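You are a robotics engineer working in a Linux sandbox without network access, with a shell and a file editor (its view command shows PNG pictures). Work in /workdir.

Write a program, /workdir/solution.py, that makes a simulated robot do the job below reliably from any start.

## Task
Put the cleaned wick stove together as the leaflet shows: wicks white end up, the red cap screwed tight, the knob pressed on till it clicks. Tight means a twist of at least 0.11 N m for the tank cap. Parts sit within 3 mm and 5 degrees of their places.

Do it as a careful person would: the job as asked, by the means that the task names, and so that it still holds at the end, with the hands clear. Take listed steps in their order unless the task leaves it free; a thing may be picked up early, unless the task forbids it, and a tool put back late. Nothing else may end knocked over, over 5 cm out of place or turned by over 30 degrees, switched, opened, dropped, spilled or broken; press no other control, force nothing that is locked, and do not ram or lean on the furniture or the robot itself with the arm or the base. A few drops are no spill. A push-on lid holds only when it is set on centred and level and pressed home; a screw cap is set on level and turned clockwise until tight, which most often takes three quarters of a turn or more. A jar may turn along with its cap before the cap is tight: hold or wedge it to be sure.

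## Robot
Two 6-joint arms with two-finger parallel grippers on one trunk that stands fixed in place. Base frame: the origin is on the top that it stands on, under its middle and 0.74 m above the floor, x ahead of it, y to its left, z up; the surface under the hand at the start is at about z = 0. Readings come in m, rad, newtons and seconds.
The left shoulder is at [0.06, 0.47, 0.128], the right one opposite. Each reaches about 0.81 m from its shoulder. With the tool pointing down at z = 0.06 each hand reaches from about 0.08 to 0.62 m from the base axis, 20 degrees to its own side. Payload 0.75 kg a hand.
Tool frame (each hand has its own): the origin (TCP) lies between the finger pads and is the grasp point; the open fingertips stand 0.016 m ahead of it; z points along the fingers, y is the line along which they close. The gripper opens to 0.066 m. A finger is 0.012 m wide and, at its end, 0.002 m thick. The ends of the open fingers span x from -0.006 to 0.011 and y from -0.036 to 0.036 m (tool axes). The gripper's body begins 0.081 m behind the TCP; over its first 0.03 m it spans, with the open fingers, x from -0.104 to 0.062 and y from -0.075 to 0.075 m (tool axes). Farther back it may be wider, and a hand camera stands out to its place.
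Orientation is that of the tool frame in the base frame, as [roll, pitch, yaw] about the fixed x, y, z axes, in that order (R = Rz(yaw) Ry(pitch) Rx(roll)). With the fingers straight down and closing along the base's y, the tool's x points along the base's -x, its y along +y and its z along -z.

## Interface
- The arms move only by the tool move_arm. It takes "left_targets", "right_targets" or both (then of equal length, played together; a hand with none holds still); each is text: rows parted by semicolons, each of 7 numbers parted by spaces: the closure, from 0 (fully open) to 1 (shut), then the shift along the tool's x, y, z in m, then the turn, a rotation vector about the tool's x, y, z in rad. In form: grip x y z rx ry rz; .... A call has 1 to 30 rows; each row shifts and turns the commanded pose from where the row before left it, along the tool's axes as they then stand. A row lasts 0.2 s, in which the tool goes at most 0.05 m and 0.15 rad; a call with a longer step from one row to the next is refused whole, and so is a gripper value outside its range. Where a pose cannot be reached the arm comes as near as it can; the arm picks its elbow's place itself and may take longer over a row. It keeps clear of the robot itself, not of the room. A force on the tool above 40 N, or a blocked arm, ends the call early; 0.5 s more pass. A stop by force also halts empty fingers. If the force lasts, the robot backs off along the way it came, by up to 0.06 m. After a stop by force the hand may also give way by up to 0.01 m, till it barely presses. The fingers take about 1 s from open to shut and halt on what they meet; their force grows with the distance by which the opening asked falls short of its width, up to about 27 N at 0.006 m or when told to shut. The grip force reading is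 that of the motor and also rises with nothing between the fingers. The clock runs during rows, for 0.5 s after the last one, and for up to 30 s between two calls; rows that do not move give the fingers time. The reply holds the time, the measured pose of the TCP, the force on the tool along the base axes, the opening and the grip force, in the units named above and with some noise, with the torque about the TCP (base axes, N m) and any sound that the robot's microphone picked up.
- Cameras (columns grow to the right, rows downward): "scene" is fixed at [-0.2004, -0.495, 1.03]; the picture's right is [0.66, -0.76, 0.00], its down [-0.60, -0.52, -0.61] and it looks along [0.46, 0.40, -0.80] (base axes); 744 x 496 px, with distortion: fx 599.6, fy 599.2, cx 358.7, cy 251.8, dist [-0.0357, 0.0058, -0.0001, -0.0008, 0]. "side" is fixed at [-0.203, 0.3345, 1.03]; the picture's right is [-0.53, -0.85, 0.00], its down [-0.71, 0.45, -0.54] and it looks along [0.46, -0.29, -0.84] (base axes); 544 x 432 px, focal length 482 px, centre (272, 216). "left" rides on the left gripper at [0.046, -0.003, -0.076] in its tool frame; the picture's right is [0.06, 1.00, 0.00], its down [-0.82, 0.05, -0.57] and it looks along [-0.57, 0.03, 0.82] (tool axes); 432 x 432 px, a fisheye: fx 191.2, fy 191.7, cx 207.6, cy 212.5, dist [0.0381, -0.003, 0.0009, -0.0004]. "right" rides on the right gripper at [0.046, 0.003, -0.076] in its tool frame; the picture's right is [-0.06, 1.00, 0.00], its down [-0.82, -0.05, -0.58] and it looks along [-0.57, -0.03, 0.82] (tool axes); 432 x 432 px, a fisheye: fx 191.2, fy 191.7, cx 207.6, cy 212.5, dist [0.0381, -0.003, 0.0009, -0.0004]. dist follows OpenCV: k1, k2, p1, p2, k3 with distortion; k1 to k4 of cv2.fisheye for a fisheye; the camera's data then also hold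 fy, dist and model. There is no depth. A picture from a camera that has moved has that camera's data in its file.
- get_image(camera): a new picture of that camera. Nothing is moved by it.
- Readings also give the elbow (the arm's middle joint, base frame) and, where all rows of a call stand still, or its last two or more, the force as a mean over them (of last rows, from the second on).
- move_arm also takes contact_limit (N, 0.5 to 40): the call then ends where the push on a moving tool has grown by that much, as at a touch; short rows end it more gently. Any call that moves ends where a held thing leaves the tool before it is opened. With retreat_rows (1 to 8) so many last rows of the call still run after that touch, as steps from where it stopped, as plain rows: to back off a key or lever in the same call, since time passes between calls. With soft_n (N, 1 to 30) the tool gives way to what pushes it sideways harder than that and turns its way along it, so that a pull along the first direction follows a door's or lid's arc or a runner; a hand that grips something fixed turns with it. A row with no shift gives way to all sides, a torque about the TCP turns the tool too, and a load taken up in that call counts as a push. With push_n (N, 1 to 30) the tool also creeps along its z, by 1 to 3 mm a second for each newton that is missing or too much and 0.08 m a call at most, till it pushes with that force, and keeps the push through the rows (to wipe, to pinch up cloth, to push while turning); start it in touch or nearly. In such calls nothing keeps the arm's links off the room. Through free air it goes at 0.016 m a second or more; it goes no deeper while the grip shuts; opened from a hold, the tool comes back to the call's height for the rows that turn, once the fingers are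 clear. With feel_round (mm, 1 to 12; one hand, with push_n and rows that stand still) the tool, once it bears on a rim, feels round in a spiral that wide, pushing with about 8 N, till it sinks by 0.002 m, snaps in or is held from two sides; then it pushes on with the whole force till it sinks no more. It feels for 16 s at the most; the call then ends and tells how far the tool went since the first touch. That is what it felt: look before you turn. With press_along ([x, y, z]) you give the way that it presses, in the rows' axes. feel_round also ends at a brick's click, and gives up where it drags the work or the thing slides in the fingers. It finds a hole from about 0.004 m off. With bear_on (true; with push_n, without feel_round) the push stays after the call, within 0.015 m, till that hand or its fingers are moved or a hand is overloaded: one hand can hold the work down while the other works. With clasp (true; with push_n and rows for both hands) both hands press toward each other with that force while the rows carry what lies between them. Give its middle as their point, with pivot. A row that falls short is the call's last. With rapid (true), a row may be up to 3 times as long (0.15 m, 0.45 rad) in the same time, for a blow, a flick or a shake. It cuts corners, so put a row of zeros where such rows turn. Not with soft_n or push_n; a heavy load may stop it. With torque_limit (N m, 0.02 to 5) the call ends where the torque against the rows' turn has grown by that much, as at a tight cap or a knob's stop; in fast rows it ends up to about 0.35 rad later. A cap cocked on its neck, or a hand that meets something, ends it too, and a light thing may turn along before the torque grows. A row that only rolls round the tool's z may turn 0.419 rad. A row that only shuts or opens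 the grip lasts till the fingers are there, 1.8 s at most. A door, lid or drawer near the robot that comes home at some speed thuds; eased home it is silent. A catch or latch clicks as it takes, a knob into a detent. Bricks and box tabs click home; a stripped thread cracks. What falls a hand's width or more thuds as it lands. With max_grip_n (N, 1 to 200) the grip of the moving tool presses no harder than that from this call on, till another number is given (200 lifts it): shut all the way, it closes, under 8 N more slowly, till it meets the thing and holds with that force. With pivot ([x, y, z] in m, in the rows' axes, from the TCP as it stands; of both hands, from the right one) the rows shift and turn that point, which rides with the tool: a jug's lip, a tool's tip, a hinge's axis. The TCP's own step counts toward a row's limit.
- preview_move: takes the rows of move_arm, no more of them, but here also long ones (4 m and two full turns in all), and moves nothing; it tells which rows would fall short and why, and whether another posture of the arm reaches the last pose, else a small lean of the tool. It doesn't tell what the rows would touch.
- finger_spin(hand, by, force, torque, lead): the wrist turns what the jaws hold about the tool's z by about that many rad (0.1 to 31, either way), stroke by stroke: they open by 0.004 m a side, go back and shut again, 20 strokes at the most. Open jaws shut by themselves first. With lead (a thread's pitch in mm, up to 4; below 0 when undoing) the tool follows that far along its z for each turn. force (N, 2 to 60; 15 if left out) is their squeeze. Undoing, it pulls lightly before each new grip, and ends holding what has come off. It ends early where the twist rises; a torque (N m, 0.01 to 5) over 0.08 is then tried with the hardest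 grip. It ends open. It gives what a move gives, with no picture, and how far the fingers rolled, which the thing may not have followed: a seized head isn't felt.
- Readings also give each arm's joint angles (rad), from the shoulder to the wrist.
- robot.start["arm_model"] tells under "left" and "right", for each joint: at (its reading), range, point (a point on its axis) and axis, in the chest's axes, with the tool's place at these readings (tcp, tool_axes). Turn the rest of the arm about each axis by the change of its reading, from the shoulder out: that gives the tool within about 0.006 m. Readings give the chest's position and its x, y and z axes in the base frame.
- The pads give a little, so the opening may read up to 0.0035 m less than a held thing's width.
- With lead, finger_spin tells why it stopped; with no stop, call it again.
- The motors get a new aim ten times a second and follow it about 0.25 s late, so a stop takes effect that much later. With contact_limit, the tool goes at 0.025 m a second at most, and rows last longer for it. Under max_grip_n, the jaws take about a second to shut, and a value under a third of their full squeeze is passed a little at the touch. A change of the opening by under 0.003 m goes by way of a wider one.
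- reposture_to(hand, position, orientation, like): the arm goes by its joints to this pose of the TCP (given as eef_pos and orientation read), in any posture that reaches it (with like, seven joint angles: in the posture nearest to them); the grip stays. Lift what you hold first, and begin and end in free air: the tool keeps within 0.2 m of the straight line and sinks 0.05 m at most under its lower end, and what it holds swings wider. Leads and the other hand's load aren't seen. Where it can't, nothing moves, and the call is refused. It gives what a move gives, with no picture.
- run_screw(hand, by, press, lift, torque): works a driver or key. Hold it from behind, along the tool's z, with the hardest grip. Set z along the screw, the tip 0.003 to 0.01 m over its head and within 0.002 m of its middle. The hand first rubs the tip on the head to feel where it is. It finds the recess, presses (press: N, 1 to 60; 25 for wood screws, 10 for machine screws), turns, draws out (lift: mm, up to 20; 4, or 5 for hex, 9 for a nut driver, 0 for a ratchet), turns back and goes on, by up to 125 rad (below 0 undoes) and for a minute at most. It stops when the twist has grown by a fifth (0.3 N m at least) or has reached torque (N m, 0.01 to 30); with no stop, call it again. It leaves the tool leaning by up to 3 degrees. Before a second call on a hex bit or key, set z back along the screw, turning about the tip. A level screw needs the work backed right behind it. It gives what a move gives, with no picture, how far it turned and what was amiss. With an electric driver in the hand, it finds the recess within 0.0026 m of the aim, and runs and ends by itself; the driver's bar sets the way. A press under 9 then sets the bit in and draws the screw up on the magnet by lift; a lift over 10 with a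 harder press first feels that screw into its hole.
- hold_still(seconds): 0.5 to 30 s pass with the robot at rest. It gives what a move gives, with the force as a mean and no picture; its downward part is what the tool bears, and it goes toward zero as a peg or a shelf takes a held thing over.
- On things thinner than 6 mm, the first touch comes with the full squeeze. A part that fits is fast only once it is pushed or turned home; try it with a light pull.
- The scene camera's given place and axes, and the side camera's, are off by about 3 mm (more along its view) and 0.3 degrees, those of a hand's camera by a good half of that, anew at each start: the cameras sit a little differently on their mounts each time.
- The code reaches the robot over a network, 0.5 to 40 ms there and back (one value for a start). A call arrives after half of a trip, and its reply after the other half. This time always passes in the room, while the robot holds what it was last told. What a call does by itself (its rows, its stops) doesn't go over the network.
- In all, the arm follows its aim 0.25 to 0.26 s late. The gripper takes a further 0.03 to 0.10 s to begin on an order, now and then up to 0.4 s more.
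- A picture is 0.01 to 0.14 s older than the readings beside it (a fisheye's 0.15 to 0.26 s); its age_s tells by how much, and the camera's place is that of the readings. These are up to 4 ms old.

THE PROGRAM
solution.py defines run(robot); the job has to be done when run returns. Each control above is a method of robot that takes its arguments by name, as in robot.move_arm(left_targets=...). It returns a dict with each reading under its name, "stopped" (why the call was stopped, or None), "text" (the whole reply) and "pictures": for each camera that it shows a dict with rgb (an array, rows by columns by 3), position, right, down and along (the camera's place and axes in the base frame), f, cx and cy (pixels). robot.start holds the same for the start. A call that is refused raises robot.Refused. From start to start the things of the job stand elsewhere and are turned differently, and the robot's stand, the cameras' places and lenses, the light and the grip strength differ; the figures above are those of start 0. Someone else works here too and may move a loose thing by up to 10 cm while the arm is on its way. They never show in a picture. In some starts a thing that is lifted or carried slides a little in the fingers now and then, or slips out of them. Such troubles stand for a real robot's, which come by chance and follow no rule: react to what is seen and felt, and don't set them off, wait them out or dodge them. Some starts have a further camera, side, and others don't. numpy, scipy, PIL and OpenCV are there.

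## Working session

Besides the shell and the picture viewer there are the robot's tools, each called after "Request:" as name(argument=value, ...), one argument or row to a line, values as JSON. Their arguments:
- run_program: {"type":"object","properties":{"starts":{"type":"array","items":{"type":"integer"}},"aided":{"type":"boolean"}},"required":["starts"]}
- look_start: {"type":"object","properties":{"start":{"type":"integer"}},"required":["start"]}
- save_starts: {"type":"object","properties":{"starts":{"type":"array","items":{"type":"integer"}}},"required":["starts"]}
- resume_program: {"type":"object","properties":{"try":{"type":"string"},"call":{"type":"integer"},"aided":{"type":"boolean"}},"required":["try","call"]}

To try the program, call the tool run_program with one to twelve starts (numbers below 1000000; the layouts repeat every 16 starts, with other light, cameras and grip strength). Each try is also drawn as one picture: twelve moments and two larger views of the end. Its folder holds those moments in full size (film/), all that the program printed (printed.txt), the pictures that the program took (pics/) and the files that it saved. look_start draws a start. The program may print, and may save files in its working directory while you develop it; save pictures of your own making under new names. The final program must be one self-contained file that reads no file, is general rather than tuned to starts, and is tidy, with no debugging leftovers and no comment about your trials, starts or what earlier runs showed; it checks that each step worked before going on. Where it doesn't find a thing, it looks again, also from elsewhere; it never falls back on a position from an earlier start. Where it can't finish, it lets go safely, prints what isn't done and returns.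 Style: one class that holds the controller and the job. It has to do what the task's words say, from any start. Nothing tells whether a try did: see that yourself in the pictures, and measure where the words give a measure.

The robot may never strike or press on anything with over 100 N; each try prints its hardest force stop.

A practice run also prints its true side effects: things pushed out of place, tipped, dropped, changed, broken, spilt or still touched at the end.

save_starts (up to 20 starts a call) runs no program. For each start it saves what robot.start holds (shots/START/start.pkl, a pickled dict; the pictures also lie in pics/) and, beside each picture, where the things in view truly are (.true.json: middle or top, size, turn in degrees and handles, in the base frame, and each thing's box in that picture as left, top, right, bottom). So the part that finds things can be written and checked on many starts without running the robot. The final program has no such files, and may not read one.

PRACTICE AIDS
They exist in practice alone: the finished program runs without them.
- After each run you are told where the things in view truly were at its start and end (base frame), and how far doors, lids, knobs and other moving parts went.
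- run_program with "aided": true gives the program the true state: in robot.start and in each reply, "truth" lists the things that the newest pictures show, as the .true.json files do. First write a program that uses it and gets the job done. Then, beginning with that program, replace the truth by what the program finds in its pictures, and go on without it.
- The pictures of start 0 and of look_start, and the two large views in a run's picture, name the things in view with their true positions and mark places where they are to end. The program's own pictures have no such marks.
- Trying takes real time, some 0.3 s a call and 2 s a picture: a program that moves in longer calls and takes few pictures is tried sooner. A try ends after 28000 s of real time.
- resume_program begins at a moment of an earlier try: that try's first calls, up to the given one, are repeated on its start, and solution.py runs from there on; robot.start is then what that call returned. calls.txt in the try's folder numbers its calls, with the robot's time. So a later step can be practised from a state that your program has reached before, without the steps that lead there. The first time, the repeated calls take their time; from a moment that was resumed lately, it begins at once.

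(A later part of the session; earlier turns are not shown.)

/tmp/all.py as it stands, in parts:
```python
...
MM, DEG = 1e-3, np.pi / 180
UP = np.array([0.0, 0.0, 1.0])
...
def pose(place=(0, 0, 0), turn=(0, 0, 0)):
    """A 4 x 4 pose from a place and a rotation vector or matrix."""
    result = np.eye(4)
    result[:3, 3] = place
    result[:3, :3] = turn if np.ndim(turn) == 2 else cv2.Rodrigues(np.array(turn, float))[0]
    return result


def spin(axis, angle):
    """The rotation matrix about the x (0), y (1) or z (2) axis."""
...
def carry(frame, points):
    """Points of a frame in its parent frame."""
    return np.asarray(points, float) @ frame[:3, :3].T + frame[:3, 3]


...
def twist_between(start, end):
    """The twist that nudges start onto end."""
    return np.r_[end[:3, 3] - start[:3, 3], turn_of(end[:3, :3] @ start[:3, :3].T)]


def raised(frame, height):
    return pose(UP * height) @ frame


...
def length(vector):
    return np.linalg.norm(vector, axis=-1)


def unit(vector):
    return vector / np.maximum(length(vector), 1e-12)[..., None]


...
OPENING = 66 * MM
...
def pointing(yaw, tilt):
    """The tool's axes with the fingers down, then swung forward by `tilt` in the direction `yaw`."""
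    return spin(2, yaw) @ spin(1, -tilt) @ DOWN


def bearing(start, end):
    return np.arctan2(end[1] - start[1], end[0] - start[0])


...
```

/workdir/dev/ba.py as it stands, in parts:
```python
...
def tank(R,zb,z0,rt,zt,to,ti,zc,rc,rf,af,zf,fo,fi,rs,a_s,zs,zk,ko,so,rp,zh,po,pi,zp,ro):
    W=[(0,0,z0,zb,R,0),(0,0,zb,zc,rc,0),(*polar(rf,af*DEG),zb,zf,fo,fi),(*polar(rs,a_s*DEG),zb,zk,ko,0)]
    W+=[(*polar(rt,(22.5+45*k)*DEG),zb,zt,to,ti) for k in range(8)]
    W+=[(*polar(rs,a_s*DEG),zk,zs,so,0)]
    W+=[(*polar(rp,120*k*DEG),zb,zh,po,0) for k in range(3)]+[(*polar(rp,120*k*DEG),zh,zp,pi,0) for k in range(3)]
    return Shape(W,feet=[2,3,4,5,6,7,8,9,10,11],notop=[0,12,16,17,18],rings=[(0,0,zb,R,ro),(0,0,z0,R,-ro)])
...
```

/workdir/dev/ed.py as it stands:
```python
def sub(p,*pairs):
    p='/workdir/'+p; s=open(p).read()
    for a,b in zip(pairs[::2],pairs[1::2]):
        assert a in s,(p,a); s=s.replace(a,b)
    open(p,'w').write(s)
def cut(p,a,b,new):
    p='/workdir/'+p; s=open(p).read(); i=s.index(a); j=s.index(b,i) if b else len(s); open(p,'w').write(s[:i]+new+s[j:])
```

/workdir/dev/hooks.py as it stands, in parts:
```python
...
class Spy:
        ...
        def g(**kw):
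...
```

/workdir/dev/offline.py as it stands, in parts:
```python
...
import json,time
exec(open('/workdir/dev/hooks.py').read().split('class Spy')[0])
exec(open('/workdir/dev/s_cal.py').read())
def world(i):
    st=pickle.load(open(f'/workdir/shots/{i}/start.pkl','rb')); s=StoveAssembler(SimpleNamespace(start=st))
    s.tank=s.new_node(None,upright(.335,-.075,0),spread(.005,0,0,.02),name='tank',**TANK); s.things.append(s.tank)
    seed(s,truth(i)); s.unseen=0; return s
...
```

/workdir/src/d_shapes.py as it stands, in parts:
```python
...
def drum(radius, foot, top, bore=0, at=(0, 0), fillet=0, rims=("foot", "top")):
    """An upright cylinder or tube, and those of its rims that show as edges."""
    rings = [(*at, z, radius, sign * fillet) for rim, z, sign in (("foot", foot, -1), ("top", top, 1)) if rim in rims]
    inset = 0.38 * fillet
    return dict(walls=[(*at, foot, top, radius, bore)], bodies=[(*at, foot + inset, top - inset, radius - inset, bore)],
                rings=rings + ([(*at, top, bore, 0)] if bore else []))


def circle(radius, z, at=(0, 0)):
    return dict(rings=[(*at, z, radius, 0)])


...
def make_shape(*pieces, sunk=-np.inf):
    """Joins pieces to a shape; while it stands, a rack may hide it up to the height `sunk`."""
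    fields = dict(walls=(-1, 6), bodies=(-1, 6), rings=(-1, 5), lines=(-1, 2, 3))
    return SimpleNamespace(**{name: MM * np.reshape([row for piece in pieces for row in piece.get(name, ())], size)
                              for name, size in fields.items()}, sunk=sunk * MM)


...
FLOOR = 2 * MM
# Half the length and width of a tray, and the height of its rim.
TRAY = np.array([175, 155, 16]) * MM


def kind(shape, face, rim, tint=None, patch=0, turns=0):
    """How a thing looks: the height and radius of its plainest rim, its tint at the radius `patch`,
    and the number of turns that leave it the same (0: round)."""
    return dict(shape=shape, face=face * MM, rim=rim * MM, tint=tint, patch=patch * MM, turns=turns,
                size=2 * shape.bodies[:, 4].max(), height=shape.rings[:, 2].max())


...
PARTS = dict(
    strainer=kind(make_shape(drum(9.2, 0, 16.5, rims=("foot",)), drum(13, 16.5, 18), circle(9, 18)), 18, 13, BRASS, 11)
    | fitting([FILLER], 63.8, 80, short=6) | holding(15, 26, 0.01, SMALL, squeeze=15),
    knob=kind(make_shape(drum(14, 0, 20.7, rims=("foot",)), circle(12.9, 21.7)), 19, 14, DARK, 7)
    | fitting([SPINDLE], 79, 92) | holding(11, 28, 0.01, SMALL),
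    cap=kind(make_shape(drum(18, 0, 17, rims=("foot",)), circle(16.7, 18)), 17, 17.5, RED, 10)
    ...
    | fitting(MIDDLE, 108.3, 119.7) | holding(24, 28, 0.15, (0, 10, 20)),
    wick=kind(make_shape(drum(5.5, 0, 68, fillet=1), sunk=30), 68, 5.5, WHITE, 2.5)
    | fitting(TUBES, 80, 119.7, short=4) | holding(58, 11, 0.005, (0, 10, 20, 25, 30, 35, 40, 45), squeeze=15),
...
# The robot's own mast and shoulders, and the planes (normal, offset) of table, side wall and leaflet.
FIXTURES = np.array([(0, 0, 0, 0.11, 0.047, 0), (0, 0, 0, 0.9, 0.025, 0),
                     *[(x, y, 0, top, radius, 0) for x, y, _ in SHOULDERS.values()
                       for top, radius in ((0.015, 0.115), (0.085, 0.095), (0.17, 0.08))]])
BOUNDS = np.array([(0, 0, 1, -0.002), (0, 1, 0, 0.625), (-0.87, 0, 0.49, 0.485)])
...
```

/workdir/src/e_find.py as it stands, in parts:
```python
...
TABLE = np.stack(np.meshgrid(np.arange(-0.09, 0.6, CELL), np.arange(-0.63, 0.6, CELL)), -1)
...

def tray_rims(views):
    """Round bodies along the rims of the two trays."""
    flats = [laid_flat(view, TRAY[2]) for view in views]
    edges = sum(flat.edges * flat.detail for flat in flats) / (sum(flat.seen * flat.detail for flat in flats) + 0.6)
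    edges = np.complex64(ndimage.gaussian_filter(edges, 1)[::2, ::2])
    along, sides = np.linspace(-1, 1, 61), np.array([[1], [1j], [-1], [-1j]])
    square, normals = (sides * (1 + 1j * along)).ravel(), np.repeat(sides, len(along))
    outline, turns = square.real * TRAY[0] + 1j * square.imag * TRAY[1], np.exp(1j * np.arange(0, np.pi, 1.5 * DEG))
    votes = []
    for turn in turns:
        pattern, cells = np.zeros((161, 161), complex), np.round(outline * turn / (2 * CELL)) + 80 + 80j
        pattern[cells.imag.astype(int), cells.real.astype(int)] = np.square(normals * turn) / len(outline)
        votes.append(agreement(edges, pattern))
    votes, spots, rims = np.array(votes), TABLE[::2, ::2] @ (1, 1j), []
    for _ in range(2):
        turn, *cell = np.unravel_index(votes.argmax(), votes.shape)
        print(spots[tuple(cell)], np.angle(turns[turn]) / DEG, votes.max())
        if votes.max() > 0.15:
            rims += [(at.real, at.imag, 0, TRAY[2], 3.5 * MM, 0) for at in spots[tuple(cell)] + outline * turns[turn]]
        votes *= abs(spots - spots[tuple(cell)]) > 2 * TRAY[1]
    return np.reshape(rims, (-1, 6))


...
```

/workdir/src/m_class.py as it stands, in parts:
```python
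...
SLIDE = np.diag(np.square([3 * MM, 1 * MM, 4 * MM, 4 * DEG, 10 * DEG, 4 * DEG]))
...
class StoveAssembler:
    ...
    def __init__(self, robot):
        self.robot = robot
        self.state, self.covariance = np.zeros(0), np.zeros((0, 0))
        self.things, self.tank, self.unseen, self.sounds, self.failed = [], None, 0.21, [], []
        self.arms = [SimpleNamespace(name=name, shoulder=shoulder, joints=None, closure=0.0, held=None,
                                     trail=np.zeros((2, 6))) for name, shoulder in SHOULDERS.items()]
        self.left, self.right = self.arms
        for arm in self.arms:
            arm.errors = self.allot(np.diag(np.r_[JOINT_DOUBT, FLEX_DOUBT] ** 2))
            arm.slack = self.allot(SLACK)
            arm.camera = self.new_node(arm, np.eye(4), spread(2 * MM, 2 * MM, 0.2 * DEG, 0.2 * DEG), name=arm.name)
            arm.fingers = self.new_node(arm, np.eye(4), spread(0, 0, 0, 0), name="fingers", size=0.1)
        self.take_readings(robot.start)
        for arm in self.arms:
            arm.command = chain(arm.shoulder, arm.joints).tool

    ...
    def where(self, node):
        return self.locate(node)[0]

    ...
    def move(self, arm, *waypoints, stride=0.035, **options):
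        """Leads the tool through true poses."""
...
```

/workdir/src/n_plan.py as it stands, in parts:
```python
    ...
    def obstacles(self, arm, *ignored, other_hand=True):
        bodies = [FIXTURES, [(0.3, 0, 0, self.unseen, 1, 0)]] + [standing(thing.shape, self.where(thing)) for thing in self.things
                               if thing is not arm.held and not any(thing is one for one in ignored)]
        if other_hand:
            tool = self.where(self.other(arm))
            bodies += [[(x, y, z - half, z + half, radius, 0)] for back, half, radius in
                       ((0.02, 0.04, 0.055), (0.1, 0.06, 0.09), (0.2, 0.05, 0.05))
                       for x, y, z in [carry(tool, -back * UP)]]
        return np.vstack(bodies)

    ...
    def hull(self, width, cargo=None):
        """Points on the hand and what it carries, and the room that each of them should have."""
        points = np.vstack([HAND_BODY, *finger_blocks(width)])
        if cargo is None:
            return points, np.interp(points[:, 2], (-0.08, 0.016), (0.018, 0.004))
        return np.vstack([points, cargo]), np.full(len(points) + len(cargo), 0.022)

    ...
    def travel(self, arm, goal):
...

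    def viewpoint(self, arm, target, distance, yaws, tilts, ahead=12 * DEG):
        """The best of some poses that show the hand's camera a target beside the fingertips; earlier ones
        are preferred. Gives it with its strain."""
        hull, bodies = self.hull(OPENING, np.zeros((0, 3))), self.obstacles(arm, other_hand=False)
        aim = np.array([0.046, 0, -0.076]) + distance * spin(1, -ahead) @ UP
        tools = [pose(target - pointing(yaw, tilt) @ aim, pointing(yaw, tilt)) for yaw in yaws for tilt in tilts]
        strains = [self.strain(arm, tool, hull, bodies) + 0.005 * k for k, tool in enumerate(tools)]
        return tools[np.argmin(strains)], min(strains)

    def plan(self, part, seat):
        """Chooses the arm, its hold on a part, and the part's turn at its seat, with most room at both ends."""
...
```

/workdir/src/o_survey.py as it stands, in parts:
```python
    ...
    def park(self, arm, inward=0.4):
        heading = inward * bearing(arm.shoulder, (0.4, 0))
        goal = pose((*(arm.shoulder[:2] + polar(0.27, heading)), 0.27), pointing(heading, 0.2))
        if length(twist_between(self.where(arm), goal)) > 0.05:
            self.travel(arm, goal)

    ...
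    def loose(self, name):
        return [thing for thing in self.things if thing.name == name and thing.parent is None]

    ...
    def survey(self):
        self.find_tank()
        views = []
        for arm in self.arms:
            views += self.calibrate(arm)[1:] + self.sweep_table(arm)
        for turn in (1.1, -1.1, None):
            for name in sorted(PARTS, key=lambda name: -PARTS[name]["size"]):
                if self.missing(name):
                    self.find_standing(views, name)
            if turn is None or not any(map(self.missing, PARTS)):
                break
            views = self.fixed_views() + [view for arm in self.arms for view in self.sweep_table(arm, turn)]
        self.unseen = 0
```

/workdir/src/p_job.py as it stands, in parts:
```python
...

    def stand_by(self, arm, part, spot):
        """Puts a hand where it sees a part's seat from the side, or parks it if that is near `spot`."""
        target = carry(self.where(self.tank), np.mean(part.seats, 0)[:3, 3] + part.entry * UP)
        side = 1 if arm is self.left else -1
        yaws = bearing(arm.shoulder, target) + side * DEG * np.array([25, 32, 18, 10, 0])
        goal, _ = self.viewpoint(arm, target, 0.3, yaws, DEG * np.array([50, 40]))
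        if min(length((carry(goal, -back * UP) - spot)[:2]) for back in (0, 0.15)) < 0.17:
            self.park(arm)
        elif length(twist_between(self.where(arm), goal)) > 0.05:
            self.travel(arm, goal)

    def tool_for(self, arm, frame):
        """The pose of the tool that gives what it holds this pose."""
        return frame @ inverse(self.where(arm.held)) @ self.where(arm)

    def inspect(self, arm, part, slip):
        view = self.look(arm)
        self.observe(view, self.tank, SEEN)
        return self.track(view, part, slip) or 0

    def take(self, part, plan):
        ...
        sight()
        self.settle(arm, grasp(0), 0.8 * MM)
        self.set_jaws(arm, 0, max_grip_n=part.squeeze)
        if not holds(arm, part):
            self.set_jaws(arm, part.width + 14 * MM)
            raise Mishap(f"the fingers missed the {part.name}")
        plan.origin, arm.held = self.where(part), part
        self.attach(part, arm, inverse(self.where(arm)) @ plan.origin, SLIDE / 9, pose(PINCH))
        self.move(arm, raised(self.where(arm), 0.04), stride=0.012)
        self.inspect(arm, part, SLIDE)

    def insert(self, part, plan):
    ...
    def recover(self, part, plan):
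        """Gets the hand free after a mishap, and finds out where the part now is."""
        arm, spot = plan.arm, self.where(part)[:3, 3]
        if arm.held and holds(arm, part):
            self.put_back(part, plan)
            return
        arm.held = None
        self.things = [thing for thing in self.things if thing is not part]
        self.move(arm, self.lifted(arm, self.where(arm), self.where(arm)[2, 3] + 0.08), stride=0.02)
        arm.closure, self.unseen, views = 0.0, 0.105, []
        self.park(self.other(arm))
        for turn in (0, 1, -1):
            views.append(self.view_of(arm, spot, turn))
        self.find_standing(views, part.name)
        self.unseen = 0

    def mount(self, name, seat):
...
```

View /workdir/v/a.png

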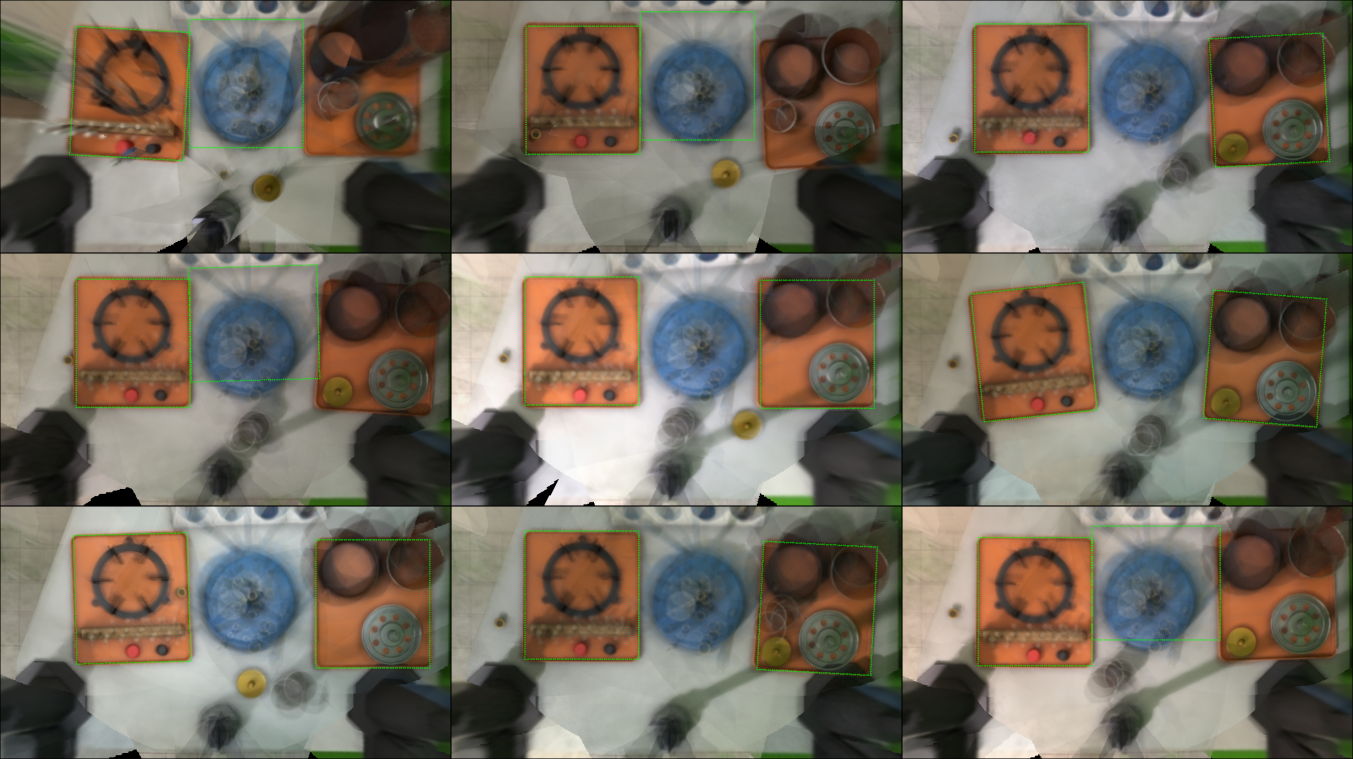

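```bash
cd /workdir/dev && cat > /tmp/e.py <<'E'
import sys; sys.path.insert(0,'/workdir/dev')
from ed import *
sub('src/e_find.py','def tray_rims(views):\n    """Round bodies along the rims of the two trays."""','def tray_rims(views, tank):\n    """Round bodies along the rims of the two trays that stand beside the tank."""',
'''    votes, spots, rims = np.array(votes), TABLE[::2, ::2] @ (1, 1j), []
''','''    spots, rims = TABLE[::2, ::2] @ (1, 1j), []
    votes = np.array(votes) * (abs(spots - complex(*tank[:2, 3])) > 1.5 * TRAY[1])
''','''        print(spots[tuple(cell)], np.angle(turns[turn]) / DEG, votes.max())
''','')
sub('src/d_shapes.py','wick=kind(make_shape(drum(5.5, 0, 68, fillet=1), sunk=30)','wick=kind(make_shape(drum(5.6, 0, 68, fillet=1, rims=("foot",)), circle(5.3, 68), sunk=30)',
'((0.015, 0.115), (0.085, 0.095), (0.17, 0.08))','((0.045, SHOULDER_PLATE), (0.085, 0.095), (0.17, 0.08))',
'FIXTURES = ','SHOULDER_PLATE = 0.113\nFIXTURES = ')
sub('src/m_class.py','self.left, self.right = self.arms\n','self.left, self.right = self.arms\n        self.fixtures = FIXTURES\n')
sub('src/n_plan.py','bodies = [FIXTURES,','bodies = [self.fixtures,',
'def viewpoint(self, arm, target, distance, yaws, tilts, ahead=12 * DEG):','def viewpoint(self, arm, target, distances, yaws, tilts, ahead=12 * DEG, shunned=()):',
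'''        hull, bodies = self.hull(OPENING, np.zeros((0, 3))), self.obstacles(arm, other_hand=False)
        aim = np.array([0.046, 0, -0.076]) + distance * spin(1, -ahead) @ UP
        tools = [pose(target - pointing(yaw, tilt) @ aim, pointing(yaw, tilt)) for yaw in yaws for tilt in tilts]
''','''        hull, bodies = self.hull(OPENING, np.zeros((0, 3))), np.vstack([self.obstacles(arm, other_hand=False), *shunned])
        aims = (0.046, 0, -0.076) + np.outer(distances, spin(1, -ahead) @ UP)
        tools = [pose(target, pointing(yaw, tilt)) @ pose(-aim) for aim in aims for yaw in yaws for tilt in tilts]
''')
sub('src/o_survey.py','''        for turn in (1.1, -1.1, None):
''','''        self.fixtures = np.vstack([FIXTURES, tray_rims(views, self.where(self.tank))])
        for turn in (1.1, -1.1, None):
''','''        self.unseen = 0
''','''        self.fixtures = np.vstack([self.fixtures, *[(*self.where(wick)[:2, 3], 0, *RACK, 0) for wick in self.loose("wick")]])
        self.unseen = 0
''')
sub('src/d_shapes.py','''# Half the length and width of a tray, and the height of its rim.
TRAY = np.array([175, 155, 16]) * MM
''','''# Half the length and width of a tray and the height of its rim; the height and half the width of the wicks' rack.
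TRAY, RACK = np.array([175, 155, 16]) * MM, np.array([28, 18]) * MM
''')
cut('src/p_job.py','    def stand_by','    def tool_for','''    def stand_by(self, arm, part, spot):
        """Puts a hand where it sees a part's seat from the side and leaves the other one room at `spot`."""
        target = carry(self.where(self.tank), np.mean(part.seats, 0)[:3, 3] + part.entry * UP)
        yaws = bearing(arm.shoulder, target) + np.sign(arm.shoulder[1]) * DEG * np.array([25, 32, 18, 10, 0])
        goal, strain = self.viewpoint(arm, target, (0.3, 0.34, 0.38), yaws, DEG * np.array([50, 40, 58]),
                                      shunned=[(*spot[:2], 0, 1, 0.115, 0)])
        if strain > 0.5:
            self.park(arm)
        elif length(twist_between(self.where(arm), goal)) > 0.03:
            self.travel(arm, goal)

''')
sub('src/p_job.py','''        self.move(arm, raised(self.where(arm), 0.04), stride=0.012)
        self.inspect(arm, part, SLIDE)
''','''        tool, outward = self.where(arm), (plan.origin[:3, 3] - arm.shoulder) * (1, 1, 0)
        drawn = pose(unit(outward) * max(SHOULDER_PLATE + part.size / 2 - length(outward), 0))
        plan.origin = drawn @ plan.origin
        self.move(arm, raised(tool, 7 * MM), drawn @ raised(tool, 9 * MM), drawn @ raised(tool, 0.04), stride=0.012)
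        self.inspect(arm, part, SLIDE)
''')
E
python3 /tmp/e.py; cat > t1.py <<'E'
from offline import *
s=world(10)
P=SimpleNamespace(**PARTS['wick'])
s.travel=lambda a,g: print(a.name,g[:3,3]/MM,g[:3,2]*100)
for S in P.seats: s.stand_by(s.right,P,(s.where(s.tank)@S)[:3,3])
for n in('cap','ring','outer'):
  P=SimpleNamespace(**PARTS[n])
  for a in s.arms: s.stand_by(a,P,(s.where(s.tank)@P.seats[0])[:3,3])
E
python3 t1.py; cd ..; python3 dev/build.py dev/full.py
```

```text
right [172.2 -144.6 246.9] [70.4 30.1 -64.3]
right [172.2 -144.6 246.9] [70.4 30.1 -64.3]
right [172.2 -144.6 246.9] [70.4 30.1 -64.3]
right [157.5 -150.9 221.0] [78.0 33.3 -53.0]
right [157.5 -150.9 221.0] [78.0 33.3 -53.0]
right [157.5 -150.9 221.0] [78.0 33.3 -53.0]
right [172.2 -144.6 246.9] [70.4 30.1 -64.3]
right [172.2 -144.6 246.9] [70.4 30.1 -64.3]
left [136.4 32.8 210.2] [43.9 -62.8 -64.3]
right [73.4 -213.3 184.3] [72.3 44.4 -53.0]
left [195.9 34.6 246.9] [60.2 -47.4 -64.3]
right [172.2 -144.6 246.9] [70.4 30.1 -64.3]
left [195.9 34.6 244.2] [60.2 -47.4 -64.3]
right [172.2 -144.6 244.2] [70.4 30.1 -64.3]
```

Request:
run_program(
  starts=[11,12,13,14,15,16,17,18,19,20,22,24],
  aided=true,
)

```text
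start 11: the program ran to its end; ended at 1085 s after 910 calls; force stops 0; side effects: none; picture: runs/016_start11/film.png
truly, at the start (base frame, m): fuel strainer middle [0.041, 0.086, 0.009], turned 150.0 degrees; burner ring middle [0.267, -0.454, 0.024], turned -91.0 degrees; stove wick middle [0.263, 0.367, 0.038], turned -90.0 degrees; stove wick middle [0.263, 0.332, 0.038], turned -90.0 degrees; stove wick middle [0.263, 0.297, 0.038], turned -90.0 degrees; stove wick middle [0.263, 0.262, 0.038], turned -90.0 degrees; stove wick middle [0.263, 0.227, 0.038], turned -90.0 degrees; stove wick middle [0.263, 0.192, 0.038], turned -90.0 degrees; stove wick middle [0.263, 0.157, 0.038], turned -90.0 degrees; stove wick middle [0.263, 0.122, 0.038], turned -90.0 degrees; inner sleeve middle [0.043, -0.144, 0.035], turned 168.0 degrees; middle sleeve middle [0.454, -0.478, 0.047], turned -91.0 degrees; outer sleeve middle [0.445, -0.322, 0.054], turned -91.0 degrees; flame spreader middle [0.266, -0.294, 0.018], turned -72.0 degrees; pot stand middle [0.413, 0.245, 0.02], turned -90.0 degrees; tank cap middle [0.21, 0.245, 0.013], turned -90.0 degrees
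truly, at the end (base frame, m): fuel strainer middle [0.238, -0.113, 0.073], turned 135.0 degrees; burner ring middle [0.335, -0.075, 0.128], turned -45.0 degrees; stove wick middle [0.29, -0.058, 0.114], turned -121.0 degrees; stove wick middle [0.353, -0.031, 0.114], turned -106.0 degrees; stove wick middle [0.291, -0.095, 0.114], turned -88.0 degrees; stove wick middle [0.379, -0.058, 0.114], turned -92.0 degrees; stove wick middle [0.317, -0.12, 0.114], turned -70.0 degrees; stove wick middle [0.379, -0.094, 0.114], turned -75.0 degrees; stove wick middle [0.353, -0.12, 0.114], turned -72.0 degrees; inner sleeve middle [0.336, -0.075, 0.147], turned 140.0 degrees; middle sleeve middle [0.336, -0.075, 0.155], turned -30.0 degrees; outer sleeve middle [0.335, -0.075, 0.162], turned -52.0 degrees; flame spreader middle [0.336, -0.074, 0.188], turned -56.0 degrees; pot stand middle [0.331, -0.084, 0.216], turned 150.0 degrees; tank cap middle [0.238, -0.114, 0.08], turned -165.0 degrees; wick knob middle [0.237, -0.039, 0.091], turned -164.0 degrees

start 12: the program ran to its end; ended at 1138 s after 981 calls; force stops 0; side effects: none; picture: runs/016_start12/film.png
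truly, at the start (base frame, m): fuel strainer middle [0.025, 0.319, 0.009], turned 90.0 degrees; burner ring middle [0.242, -0.5, 0.024], turned -89.0 degrees; stove wick middle [0.263, 0.367, 0.038], turned -90.0 degrees; stove wick middle [0.263, 0.332, 0.038], turned -90.0 degrees; stove wick middle [0.263, 0.297, 0.038], turned -90.0 degrees; stove wick middle [0.263, 0.262, 0.038], turned -90.0 degrees; stove wick middle [0.263, 0.227, 0.038], turned -90.0 degrees; stove wick middle [0.263, 0.192, 0.038], turned -90.0 degrees; stove wick middle [0.263, 0.157, 0.038], turned -90.0 degrees; stove wick middle [0.263, 0.122, 0.038], turned -90.0 degrees; inner sleeve middle [0.287, -0.335, 0.039], turned -89.0 degrees; middle sleeve middle [0.429, -0.519, 0.047], turned -89.0 degrees; outer sleeve middle [0.415, -0.363, 0.054], turned -89.0 degrees; flame spreader middle [0.195, -0.337, 0.018], turned -89.0 degrees; pot stand middle [0.413, 0.245, 0.02], turned -90.0 degrees; tank cap middle [0.21, 0.245, 0.013], turned -90.0 degrees
truly, at the end (base frame, m): fuel strainer middle [0.238, -0.115, 0.073], turned -59.0 degrees; burner ring middle [0.336, -0.075, 0.128], turned -45.0 degrees; stove wick middle [0.316, -0.031, 0.114], turned 179.0 degrees; stove wick middle [0.29, -0.058, 0.114], turned -121.0 degrees; stove wick middle [0.352, -0.031, 0.114], turned -105.0 degrees; stove wick middle [0.29, -0.094, 0.114], turned -91.0 degrees; stove wick middle [0.379, -0.057, 0.114], turned -90.0 degrees; stove wick middle [0.317, -0.121, 0.114], turned -76.0 degrees; stove wick middle [0.379, -0.094, 0.114], turned -73.0 degrees; stove wick middle [0.354, -0.12, 0.114], turned -75.0 degrees; inner sleeve middle [0.336, -0.075, 0.147], turned -59.0 degrees; middle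 sleeve middle [0.335, -0.075, 0.155], turned -59.0 degrees; outer sleeve middle [0.335, -0.075, 0.162], turned -44.0 degrees; flame spreader middle [0.335, -0.075, 0.188], turned 28.0 degrees; pot stand middle [0.344, -0.077, 0.216], turned -90.0 degrees; tank cap middle [0.238, -0.114, 0.08], turned -165.0 degrees

start 13: the program ran to its end; ended at 586 s after 440 calls; force stops 0; side effects: wick is still touched; picture: runs/016_start13/film.png
truly, at the start (base frame, m): fuel strainer middle [0.133, 0.321, 0.009], turned -49.0 degrees; burner ring middle [0.24, -0.48, 0.024], turned -85.0 degrees; stove wick middle [0.263, 0.367, 0.038], turned -90.0 degrees; stove wick middle [0.263, 0.332, 0.038], turned -90.0 degrees; stove wick middle [0.263, 0.297, 0.038], turned -90.0 degrees; stove wick middle [0.263, 0.262, 0.038], turned -90.0 degrees; stove wick middle [0.263, 0.227, 0.038], turned -90.0 degrees; stove wick middle [0.263, 0.192, 0.038], turned -90.0 degrees; stove wick middle [0.263, 0.157, 0.038], turned -90.0 degrees; stove wick middle [0.263, 0.122, 0.038], turned -90.0 degrees; inner sleeve middle [0.124, -0.118, 0.035], turned 86.0 degrees; middle sleeve middle [0.429, -0.487, 0.047], turned -85.0 degrees; outer sleeve middle [0.405, -0.332, 0.054], turned -85.0 degrees; flame spreader middle [0.25, -0.326, 0.018], turned 143.0 degrees; pot stand middle [0.413, 0.245, 0.02], turned -90.0 degrees; tank cap middle [0.21, 0.245, 0.013], turned -90.0 degrees
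truly, at the end (base frame, m): fuel strainer middle [0.238, -0.115, 0.073], turned -180.0 degrees; burner ring middle [0.335, -0.075, 0.128], turned -44.0 degrees; stove wick middle [0.263, 0.371, 0.038], turned -90.0 degrees; stove wick middle [0.263, 0.336, 0.038], turned -91.0 degrees; stove wick middle [0.262, 0.301, 0.038], turned -91.0 degrees; stove wick middle [0.262, 0.266, 0.038], turned -91.0 degrees; stove wick middle [0.262, 0.231, 0.038], turned -91.0 degrees; stove wick middle [0.261, 0.196, 0.038], turned -91.0 degrees; stove wick middle [0.3, 0.381, 0.245], turned -103.0 degrees; stove wick middle [0.353, -0.12, 0.114], turned -39.0 degrees; inner sleeve middle [0.124, -0.118, 0.035], turned 86.0 degrees; middle sleeve middle [0.429, -0.487, 0.047], turned -85.0 degrees; outer sleeve middle [0.405, -0.332, 0.054], turned -85.0 degrees; flame spreader middle [0.25, -0.326, 0.018], turned 143.0 degrees; pot stand middle [0.412, 0.247, 0.02], turned -90.0 degrees; tank cap middle [0.238, -0.115, 0.08], turned -131.0 degrees
Not done: the way of the left hand is barred.

start 14: the program ran to its end; ended at 17 s after 14 calls; force stops 0; side effects: none; picture: runs/016_start14/film.png
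truly, at the start (base frame, m): fuel strainer middle [0.204, 0.449, 0.009], turned -26.0 degrees; burner ring middle [0.271, -0.459, 0.024], turned -90.0 degrees; stove wick middle [0.263, 0.367, 0.038], turned -90.0 degrees; stove wick middle [0.263, 0.332, 0.038], turned -90.0 degrees; stove wick middle [0.263, 0.297, 0.038], turned -90.0 degrees; stove wick middle [0.263, 0.262, 0.038], turned -90.0 degrees; stove wick middle [0.263, 0.227, 0.038], turned -90.0 degrees; stove wick middle [0.263, 0.192, 0.038], turned -90.0 degrees; stove wick middle [0.263, 0.157, 0.038], turned -90.0 degrees; stove wick middle [0.263, 0.122, 0.038], turned -90.0 degrees; inner sleeve middle [0.251, -0.32, 0.039], turned 96.0 degrees; middle sleeve middle [0.458, -0.481, 0.047], turned -90.0 degrees; outer sleeve middle [0.447, -0.325, 0.054], turned -90.0 degrees; flame spreader middle [0.093, -0.196, 0.014], turned 153.0 degrees; pot stand middle [0.413, 0.245, 0.02], turned -90.0 degrees; tank cap middle [0.21, 0.245, 0.013], turned -90.0 degrees
truly, at the end (base frame, m): fuel strainer middle [0.204, 0.449, 0.009], turned -26.0 degrees; burner ring middle [0.271, -0.459, 0.024], turned -90.0 degrees; stove wick middle [0.263, 0.367, 0.038], turned -90.0 degrees; stove wick middle [0.263, 0.332, 0.038], turned -90.0 degrees; stove wick middle [0.263, 0.297, 0.038], turned -90.0 degrees; stove wick middle [0.263, 0.262, 0.038], turned -90.0 degrees; stove wick middle [0.263, 0.227, 0.038], turned -90.0 degrees; stove wick middle [0.263, 0.192, 0.038], turned -90.0 degrees; stove wick middle [0.263, 0.157, 0.038], turned -90.0 degrees; stove wick middle [0.263, 0.122, 0.038], turned -90.0 degrees; inner sleeve middle [0.251, -0.32, 0.039], turned 96.0 degrees; middle sleeve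 middle [0.458, -0.481, 0.047], turned -90.0 degrees; outer sleeve middle [0.447, -0.325, 0.054], turned -90.0 degrees; flame spreader middle [0.093, -0.196, 0.014], turned 153.0 degrees; pot stand middle [0.413, 0.245, 0.02], turned -90.0 degrees; tank cap middle [0.21, 0.245, 0.013], turned -90.0 degrees
Not done: the tank was not found.

start 15: the program ran to its end; ended at 1080 s after 896 calls; force stops 0; side effects: none; picture: runs/016_start15/film.png
truly, at the start (base frame, m): fuel strainer middle [0.081, 0.117, 0.009], turned 179.0 degrees; burner ring middle [0.271, -0.459, 0.024], turned -90.0 degrees; stove wick middle [0.263, 0.367, 0.038], turned -90.0 degrees; stove wick middle [0.263, 0.332, 0.038], turned -90.0 degrees; stove wick middle [0.263, 0.297, 0.038], turned -90.0 degrees; stove wick middle [0.263, 0.262, 0.038], turned -90.0 degrees; stove wick middle [0.263, 0.227, 0.038], turned -90.0 degrees; stove wick middle [0.263, 0.192, 0.038], turned -90.0 degrees; stove wick middle [0.263, 0.157, 0.038], turned -90.0 degrees; stove wick middle [0.263, 0.122, 0.038], turned -90.0 degrees; inner sleeve middle [0.319, -0.295, 0.039], turned -90.0 degrees; middle sleeve middle [0.458, -0.481, 0.047], turned -90.0 degrees; outer sleeve middle [0.447, -0.325, 0.054], turned -90.0 degrees; flame spreader middle [0.078, -0.243, 0.014], turned -156.0 degrees; pot stand middle [0.413, 0.245, 0.02], turned -90.0 degrees; tank cap middle [0.21, 0.245, 0.013], turned -90.0 degrees
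truly, at the end (base frame, m): burner ring middle [0.335, -0.075, 0.128], turned -44.0 degrees; stove wick middle [0.316, -0.032, 0.114], turned -165.0 degrees; stove wick middle [0.29, -0.058, 0.114], turned -112.0 degrees; stove wick middle [0.353, -0.032, 0.114], turned -105.0 degrees; stove wick middle [0.29, -0.095, 0.114], turned -89.0 degrees; stove wick middle [0.379, -0.057, 0.114], turned -89.0 degrees; stove wick middle [0.316, -0.121, 0.114], turned -74.0 degrees; stove wick middle [0.379, -0.094, 0.114], turned -74.0 degrees; stove wick middle [0.353, -0.12, 0.114], turned -39.0 degrees; inner sleeve middle [0.335, -0.076, 0.147], turned -59.0 degrees; middle sleeve middle [0.335, -0.075, 0.155], turned -61.0 degrees; outer sleeve middle [0.335, -0.076, 0.162], turned -44.0 degrees; flame spreader middle [0.335, -0.075, 0.188], turned -151.0 degrees; pot stand middle [0.344, -0.075, 0.216], turned -89.0 degrees; tank cap middle [0.238, -0.114, 0.08], turned -149.0 degrees; wick knob middle [0.237, -0.04, 0.091], turned -164.0 degrees

start 16: the program ran to its end; ended at 1034 s after 860 calls; force stops 0; side effects: none; picture: runs/016_start16/film.png
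truly, at the start (base frame, m): fuel strainer middle [0.12, -0.015, 0.009], turned 96.0 degrees; burner ring middle [0.271, -0.459, 0.024], turned -90.0 degrees; stove wick middle [0.258, 0.378, 0.038], turned -94.0 degrees; stove wick middle [0.255, 0.343, 0.038], turned -94.0 degrees; stove wick middle [0.253, 0.309, 0.038], turned -94.0 degrees; stove wick middle [0.251, 0.274, 0.038], turned -94.0 degrees; stove wick middle [0.249, 0.239, 0.038], turned -94.0 degrees; stove wick middle [0.246, 0.204, 0.038], turned -94.0 degrees; stove wick middle [0.244, 0.169, 0.038], turned -94.0 degrees; stove wick middle [0.242, 0.134, 0.038], turned -94.0 degrees; inner sleeve middle [0.319, -0.295, 0.039], turned -90.0 degrees; middle sleeve middle [0.458, -0.481, 0.047], turned -90.0 degrees; outer sleeve middle [0.447, -0.325, 0.054], turned -90.0 degrees; flame spreader middle [0.083, -0.135, 0.014], turned -34.0 degrees; pot stand middle [0.399, 0.246, 0.02], turned -94.0 degrees; tank cap middle [0.197, 0.26, 0.013], turned -94.0 degrees
truly, at the end (base frame, m): fuel strainer middle [0.238, -0.114, 0.073], turned 78.0 degrees; burner ring middle [0.335, -0.075, 0.128], turned -45.0 degrees; stove wick middle [0.316, -0.031, 0.114], turned 175.0 degrees; stove wick middle [0.29, -0.058, 0.114], turned -124.0 degrees; stove wick middle [0.353, -0.031, 0.114], turned -108.0 degrees; stove wick middle [0.291, -0.094, 0.114], turned -96.0 degrees; stove wick middle [0.379, -0.057, 0.114], turned -94.0 degrees; stove wick middle [0.317, -0.121, 0.114], turned -94.0 degrees; stove wick middle [0.38, -0.094, 0.114], turned -77.0 degrees; stove wick middle [0.354, -0.12, 0.114], turned -63.0 degrees; inner sleeve middle [0.335, -0.075, 0.147], turned -60.0 degrees;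 middle sleeve middle [0.335, -0.076, 0.155], turned -59.0 degrees; outer sleeve middle [0.335, -0.077, 0.162], turned -45.0 degrees; flame spreader middle [0.335, -0.075, 0.188], turned -63.0 degrees; pot stand middle [0.33, -0.084, 0.216], turned 151.0 degrees; tank cap middle [0.238, -0.114, 0.08], turned -168.0 degrees

start 17: the program ran to its end; ended at 200 s after 122 calls; force stops 0; side effects: none; picture: runs/016_start17/film.png
truly, at the start (base frame, m): fuel strainer middle [0.222, 0.455, 0.009], turned 112.0 degrees; burner ring middle [0.236, -0.471, 0.024], turned -88.0 degrees; stove wick middle [0.263, 0.367, 0.038], turned -90.0 degrees; stove wick middle [0.263, 0.332, 0.038], turned -90.0 degrees; stove wick middle [0.263, 0.297, 0.038], turned -90.0 degrees; stove wick middle [0.263, 0.262, 0.038], turned -90.0 degrees; stove wick middle [0.263, 0.227, 0.038], turned -90.0 degrees; stove wick middle [0.263, 0.192, 0.038], turned -90.0 degrees; stove wick middle [0.263, 0.157, 0.038], turned -90.0 degrees; stove wick middle [0.263, 0.122, 0.038], turned -90.0 degrees; inner sleeve middle [0.134, -0.161, 0.035], turned 99.0 degrees; middle sleeve middle [0.424, -0.488, 0.047], turned -88.0 degrees; outer sleeve middle [0.408, -0.332, 0.054], turned -88.0 degrees; flame spreader middle [0.188, -0.308, 0.018], turned -88.0 degrees; pot stand middle [0.413, 0.245, 0.02], turned -90.0 degrees; tank cap middle [0.222, 0.247, 0.013], turned -18.0 degrees
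truly, at the end (base frame, m): fuel strainer middle [0.238, -0.114, 0.073], turned -82.0 degrees; burner ring middle [0.236, -0.471, 0.024], turned -88.0 degrees; stove wick middle [0.263, 0.367, 0.038], turned -90.0 degrees; stove wick middle [0.263, 0.332, 0.038], turned -90.0 degrees; stove wick middle [0.263, 0.297, 0.038], turned -90.0 degrees; stove wick middle [0.263, 0.262, 0.038], turned -90.0 degrees; stove wick middle [0.263, 0.227, 0.038], turned -90.0 degrees; stove wick middle [0.263, 0.192, 0.038], turned -90.0 degrees; stove wick middle [0.263, 0.157, 0.038], turned -90.0 degrees; stove wick middle [0.263, 0.122, 0.038], turned -90.0 degrees; inner sleeve middle [0.134, -0.161, 0.035], turned 99.0 degrees; middle sleeve middle [0.424, -0.488, 0.047], turned -88.0 degrees; outer sleeve middle [0.408, -0.332, 0.054], turned -88.0 degrees; flame spreader middle [0.188, -0.308, 0.018], turned -88.0 degrees; pot stand middle [0.413, 0.245, 0.02], turned -90.0 degrees; tank cap middle [0.222, 0.247, 0.013], turned -18.0 degrees
Not done: no strainer was found.

start 18: the program ran to its end; ended at 1165 s after 956 calls; force stops 0; side effects: none; picture: runs/016_start18/film.png
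truly, at the start (base frame, m): fuel strainer middle [0.226, 0.37, 0.013], turned -164.0 degrees; burner ring middle [0.239, -0.475, 0.024], turned -87.0 degrees; stove wick middle [0.263, 0.367, 0.038], turned -90.0 degrees; stove wick middle [0.263, 0.332, 0.038], turned -90.0 degrees; stove wick middle [0.263, 0.297, 0.038], turned -90.0 degrees; stove wick middle [0.263, 0.262, 0.038], turned -90.0 degrees; stove wick middle [0.263, 0.227, 0.038], turned -90.0 degrees; stove wick middle [0.263, 0.192, 0.038], turned -90.0 degrees; stove wick middle [0.263, 0.157, 0.038], turned -90.0 degrees; stove wick middle [0.263, 0.122, 0.038], turned -90.0 degrees; inner sleeve middle [0.278, -0.309, 0.039], turned -87.0 degrees; middle sleeve middle [0.427, -0.487, 0.047], turned -87.0 degrees; outer sleeve middle [0.408, -0.332, 0.054], turned -87.0 degrees; flame spreader middle [0.12, -0.149, 0.014], turned 70.0 degrees; pot stand middle [0.413, 0.245, 0.02], turned -90.0 degrees; tank cap middle [0.21, 0.245, 0.013], turned -90.0 degrees
truly, at the end (base frame, m): fuel strainer middle [0.237, -0.112, 0.073], turned 118.0 degrees; burner ring middle [0.334, -0.075, 0.128], turned -44.0 degrees; stove wick middle [0.316, -0.031, 0.114], turned 135.0 degrees; stove wick middle [0.29, -0.056, 0.114], turned -121.0 degrees; stove wick middle [0.352, -0.031, 0.114], turned -105.0 degrees; stove wick middle [0.29, -0.093, 0.114], turned -93.0 degrees; stove wick middle [0.378, -0.057, 0.114], turned -91.0 degrees; stove wick middle [0.316, -0.12, 0.114], turned -75.0 degrees; stove wick middle [0.379, -0.094, 0.114], turned -76.0 degrees; stove wick middle [0.353, -0.119, 0.114], turned -76.0 degrees; inner sleeve middle [0.335, -0.075, 0.147], turned -56.0 degrees;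 middle sleeve middle [0.334, -0.075, 0.155], turned -56.0 degrees; outer sleeve middle [0.335, -0.075, 0.162], turned -41.0 degrees; flame spreader middle [0.334, -0.076, 0.188], turned 70.0 degrees; pot stand middle [0.344, -0.075, 0.216], turned -90.0 degrees; tank cap middle [0.237, -0.112, 0.08], turned 178.0 degrees

start 19: the program ran to its end; ended at 1121 s after 960 calls; force stops 0; side effects: none; picture: runs/016_start19/film.png
truly, at the start (base frame, m): fuel strainer middle [0.135, 0.236, 0.009], turned -169.0 degrees; burner ring middle [0.246, -0.493, 0.024], turned -94.0 degrees; stove wick middle [0.263, 0.367, 0.038], turned -90.0 degrees; stove wick middle [0.263, 0.332, 0.038], turned -90.0 degrees; stove wick middle [0.263, 0.297, 0.038], turned -90.0 degrees; stove wick middle [0.263, 0.262, 0.038], turned -90.0 degrees; stove wick middle [0.263, 0.227, 0.038], turned -90.0 degrees; stove wick middle [0.263, 0.192, 0.038], turned -90.0 degrees; stove wick middle [0.263, 0.157, 0.038], turned -90.0 degrees; stove wick middle [0.263, 0.122, 0.038], turned -90.0 degrees; inner sleeve middle [0.305, -0.333, 0.039], turned -94.0 degrees; middle sleeve middle [0.431, -0.528, 0.047], turned -94.0 degrees; outer sleeve middle [0.431, -0.372, 0.054], turned -94.0 degrees; flame spreader middle [0.137, -0.161, 0.014], turned -46.0 degrees; pot stand middle [0.413, 0.245, 0.02], turned -90.0 degrees; tank cap middle [0.21, 0.245, 0.013], turned -90.0 degrees
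truly, at the end (base frame, m): fuel strainer middle [0.238, -0.113, 0.073], turned 179.0 degrees; burner ring middle [0.335, -0.075, 0.128], turned -45.0 degrees; stove wick middle [0.317, -0.031, 0.114], turned 178.0 degrees; stove wick middle [0.291, -0.057, 0.114], turned -119.0 degrees; stove wick middle [0.353, -0.032, 0.114], turned -104.0 degrees; stove wick middle [0.291, -0.095, 0.114], turned -85.0 degrees; stove wick middle [0.38, -0.057, 0.114], turned -87.0 degrees; stove wick middle [0.317, -0.12, 0.114], turned -90.0 degrees; stove wick middle [0.38, -0.094, 0.114], turned -75.0 degrees; stove wick middle [0.354, -0.12, 0.114], turned -60.0 degrees; inner sleeve middle [0.335, -0.075, 0.147], turned -64.0 degrees; middle sleeve middle [0.335, -0.075, 0.155], turned -80.0 degrees; outer sleeve middle [0.335, -0.075, 0.162], turned -50.0 degrees; flame spreader middle [0.336, -0.075, 0.188], turned -61.0 degrees; pot stand middle [0.344, -0.075, 0.216], turned -90.0 degrees; tank cap middle [0.238, -0.113, 0.08], turned -164.0 degrees

start 20: the program ran to its end; ended at 1104 s after 915 calls; force stops 0; side effects: none; picture: runs/016_start20/film.png
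truly, at the start (base frame, m): fuel strainer middle [0.305, 0.418, 0.009], turned -130.0 degrees; burner ring middle [0.251, -0.485, 0.024], turned -94.0 degrees; stove wick middle [0.263, 0.367, 0.038], turned -90.0 degrees; stove wick middle [0.263, 0.332, 0.038], turned -90.0 degrees; stove wick middle [0.263, 0.297, 0.038], turned -90.0 degrees; stove wick middle [0.263, 0.262, 0.038], turned -90.0 degrees; stove wick middle [0.263, 0.227, 0.038], turned -90.0 degrees; stove wick middle [0.263, 0.192, 0.038], turned -90.0 degrees; stove wick middle [0.263, 0.157, 0.038], turned -90.0 degrees; stove wick middle [0.263, 0.122, 0.038], turned -90.0 degrees; inner sleeve middle [0.122, -0.088, 0.035], turned -165.0 degrees; middle sleeve middle [0.436, -0.521, 0.047], turned -94.0 degrees; outer sleeve middle [0.436, -0.364, 0.054], turned -94.0 degrees; flame spreader middle [0.219, -0.319, 0.018], turned -94.0 degrees; pot stand middle [0.413, 0.245, 0.02], turned -90.0 degrees; tank cap middle [0.21, 0.245, 0.013], turned -90.0 degrees
truly, at the end (base frame, m): fuel strainer middle [0.238, -0.114, 0.073], turned 5.0 degrees; burner ring middle [0.335, -0.075, 0.128], turned -44.0 degrees; stove wick middle [0.352, -0.032, 0.114], turned -105.0 degrees; stove wick middle [0.29, -0.095, 0.114], turned -104.0 degrees; stove wick middle [0.379, -0.057, 0.114], turned -90.0 degrees; stove wick middle [0.316, -0.121, 0.114], turned -74.0 degrees; stove wick middle [0.379, -0.094, 0.114], turned -75.0 degrees; stove wick middle [0.353, -0.12, 0.114], turned -74.0 degrees; inner sleeve middle [0.334, -0.076, 0.147], turned -178.0 degrees; middle sleeve middle [0.335, -0.074, 0.155], turned -65.0 degrees; outer sleeve middle [0.335, -0.075, 0.162], turned -50.0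 degrees; flame spreader middle [0.334, -0.076, 0.188], turned -80.0 degrees; pot stand middle [0.345, -0.076, 0.216], turned -90.0 degrees; tank cap middle [0.238, -0.114, 0.08], turned -164.0 degrees; wick knob middle [0.237, -0.04, 0.091], turned -179.0 degrees; burner tray middle [0.339, -0.427, 0.007], turned -94.0 degrees

start 22: the program ran to its end; ended at 958 s after 813 calls; force stops 0; side effects: none; picture: runs/016_start22/film.png
truly, at the start (base frame, m): fuel strainer middle [0.304, 0.458, 0.009], turned -61.0 degrees; burner ring middle [0.223, -0.452, 0.024], turned -95.0 degrees; stove wick middle [0.233, 0.355, 0.038], turned -84.0 degrees; stove wick middle [0.236, 0.321, 0.038], turned -84.0 degrees; stove wick middle [0.239, 0.286, 0.038], turned -84.0 degrees; stove wick middle [0.243, 0.251, 0.038], turned -84.0 degrees; stove wick middle [0.246, 0.216, 0.038], turned -84.0 degrees; stove wick middle [0.25, 0.181, 0.038], turned -84.0 degrees; stove wick middle [0.253, 0.146, 0.038], turned -84.0 degrees; stove wick middle [0.256, 0.112, 0.038], turned -84.0 degrees; inner sleeve middle [0.12, -0.081, 0.035], turned 119.0 degrees; middle sleeve middle [0.408, -0.49, 0.047], turned -95.0 degrees; outer sleeve middle [0.409, -0.333, 0.054], turned -95.0 degrees; flame spreader middle [0.192, -0.285, 0.018], turned -95.0 degrees; pot stand middle [0.394, 0.248, 0.02], turned -84.0 degrees; tank cap middle [0.192, 0.228, 0.013], turned -84.0 degrees
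truly, at the end (base frame, m): fuel strainer middle [0.238, -0.112, 0.073], turned -150.0 degrees; burner ring middle [0.335, -0.075, 0.128], turned -44.0 degrees; stove wick middle [0.317, -0.031, 0.114], turned -172.0 degrees; stove wick middle [0.29, -0.058, 0.114], turned -101.0 degrees; stove wick middle [0.353, -0.031, 0.114], turned -100.0 degrees; stove wick middle [0.291, -0.094, 0.114], turned -102.0 degrees; stove wick middle [0.379, -0.056, 0.114], turned -81.0 degrees; stove wick middle [0.317, -0.12, 0.114], turned -74.0 degrees; stove wick middle [0.379, -0.093, 0.114], turned -75.0 degrees; stove wick middle [0.353, -0.119, 0.114], turned -52.0 degrees; inner sleeve middle [0.336, -0.076, 0.147], turned 105.0 degrees; middle sleeve middle [0.335, -0.074, 0.155], turned -66.0 degrees; outer sleeve middle [0.409, -0.333, 0.054], turned -95.0 degrees; flame spreader middle [0.335, -0.076, 0.188], turned -109.0 degrees; pot stand middle [0.393, 0.249, 0.02], turned -85.0 degrees; tank cap middle [0.238, -0.113, 0.08], turned -144.0 degrees
Not done: no middle was found.

start 24: the program ran to its end; ended at 1152 s after 959 calls; force stops 0; side effects: none; picture: runs/016_start24/film.png
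truly, at the start (base frame, m): fuel strainer middle [0.28, 0.467, 0.009], turned -74.0 degrees; burner ring middle [0.229, -0.433, 0.024], turned 84.0 degrees; stove wick middle [0.263, 0.367, 0.038], turned -90.0 degrees; stove wick middle [0.263, 0.332, 0.038], turned -90.0 degrees; stove wick middle [0.263, 0.297, 0.038], turned -90.0 degrees; stove wick middle [0.263, 0.262, 0.038], turned -90.0 degrees; stove wick middle [0.263, 0.227, 0.038], turned -90.0 degrees; stove wick middle [0.263, 0.192, 0.038], turned -90.0 degrees; stove wick middle [0.263, 0.157, 0.038], turned -90.0 degrees; stove wick middle [0.263, 0.122, 0.038], turned -90.0 degrees; inner sleeve middle [0.291, -0.296, 0.039], turned -95.0 degrees; middle sleeve middle [0.414, -0.493, 0.047], turned -95.0 degrees; outer sleeve middle [0.417, -0.337, 0.054], turned -95.0 degrees; flame spreader middle [0.2, -0.289, 0.018], turned -95.0 degrees; pot stand middle [0.413, 0.245, 0.02], turned -90.0 degrees; tank cap middle [0.21, 0.245, 0.013], turned -90.0 degrees
truly, at the end (base frame, m): fuel strainer middle [0.238, -0.113, 0.073], turned -164.0 degrees; burner ring middle [0.336, -0.074, 0.128], turned 90.0 degrees; stove wick middle [0.316, -0.031, 0.114], turned 165.0 degrees; stove wick middle [0.291, -0.058, 0.114], turned -120.0 degrees; stove wick middle [0.353, -0.031, 0.114], turned -106.0 degrees; stove wick middle [0.29, -0.094, 0.114], turned -89.0 degrees; stove wick middle [0.379, -0.057, 0.114], turned -75.0 degrees; stove wick middle [0.316, -0.12, 0.114], turned -91.0 degrees; stove wick middle [0.379, -0.094, 0.114], turned -76.0 degrees; stove wick middle [0.354, -0.12, 0.114], turned -75.0 degrees; inner sleeve middle [0.335, -0.075, 0.147], turned -67.0 degrees; middle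 sleeve middle [0.336, -0.075, 0.155], turned -64.0 degrees; outer sleeve middle [0.335, -0.075, 0.162], turned -51.0 degrees; flame spreader middle [0.335, -0.075, 0.188], turned -83.0 degrees; pot stand middle [0.33, -0.084, 0.216], turned 150.0 degrees; tank cap middle [0.238, -0.113, 0.08], turned -149.0 degrees
```

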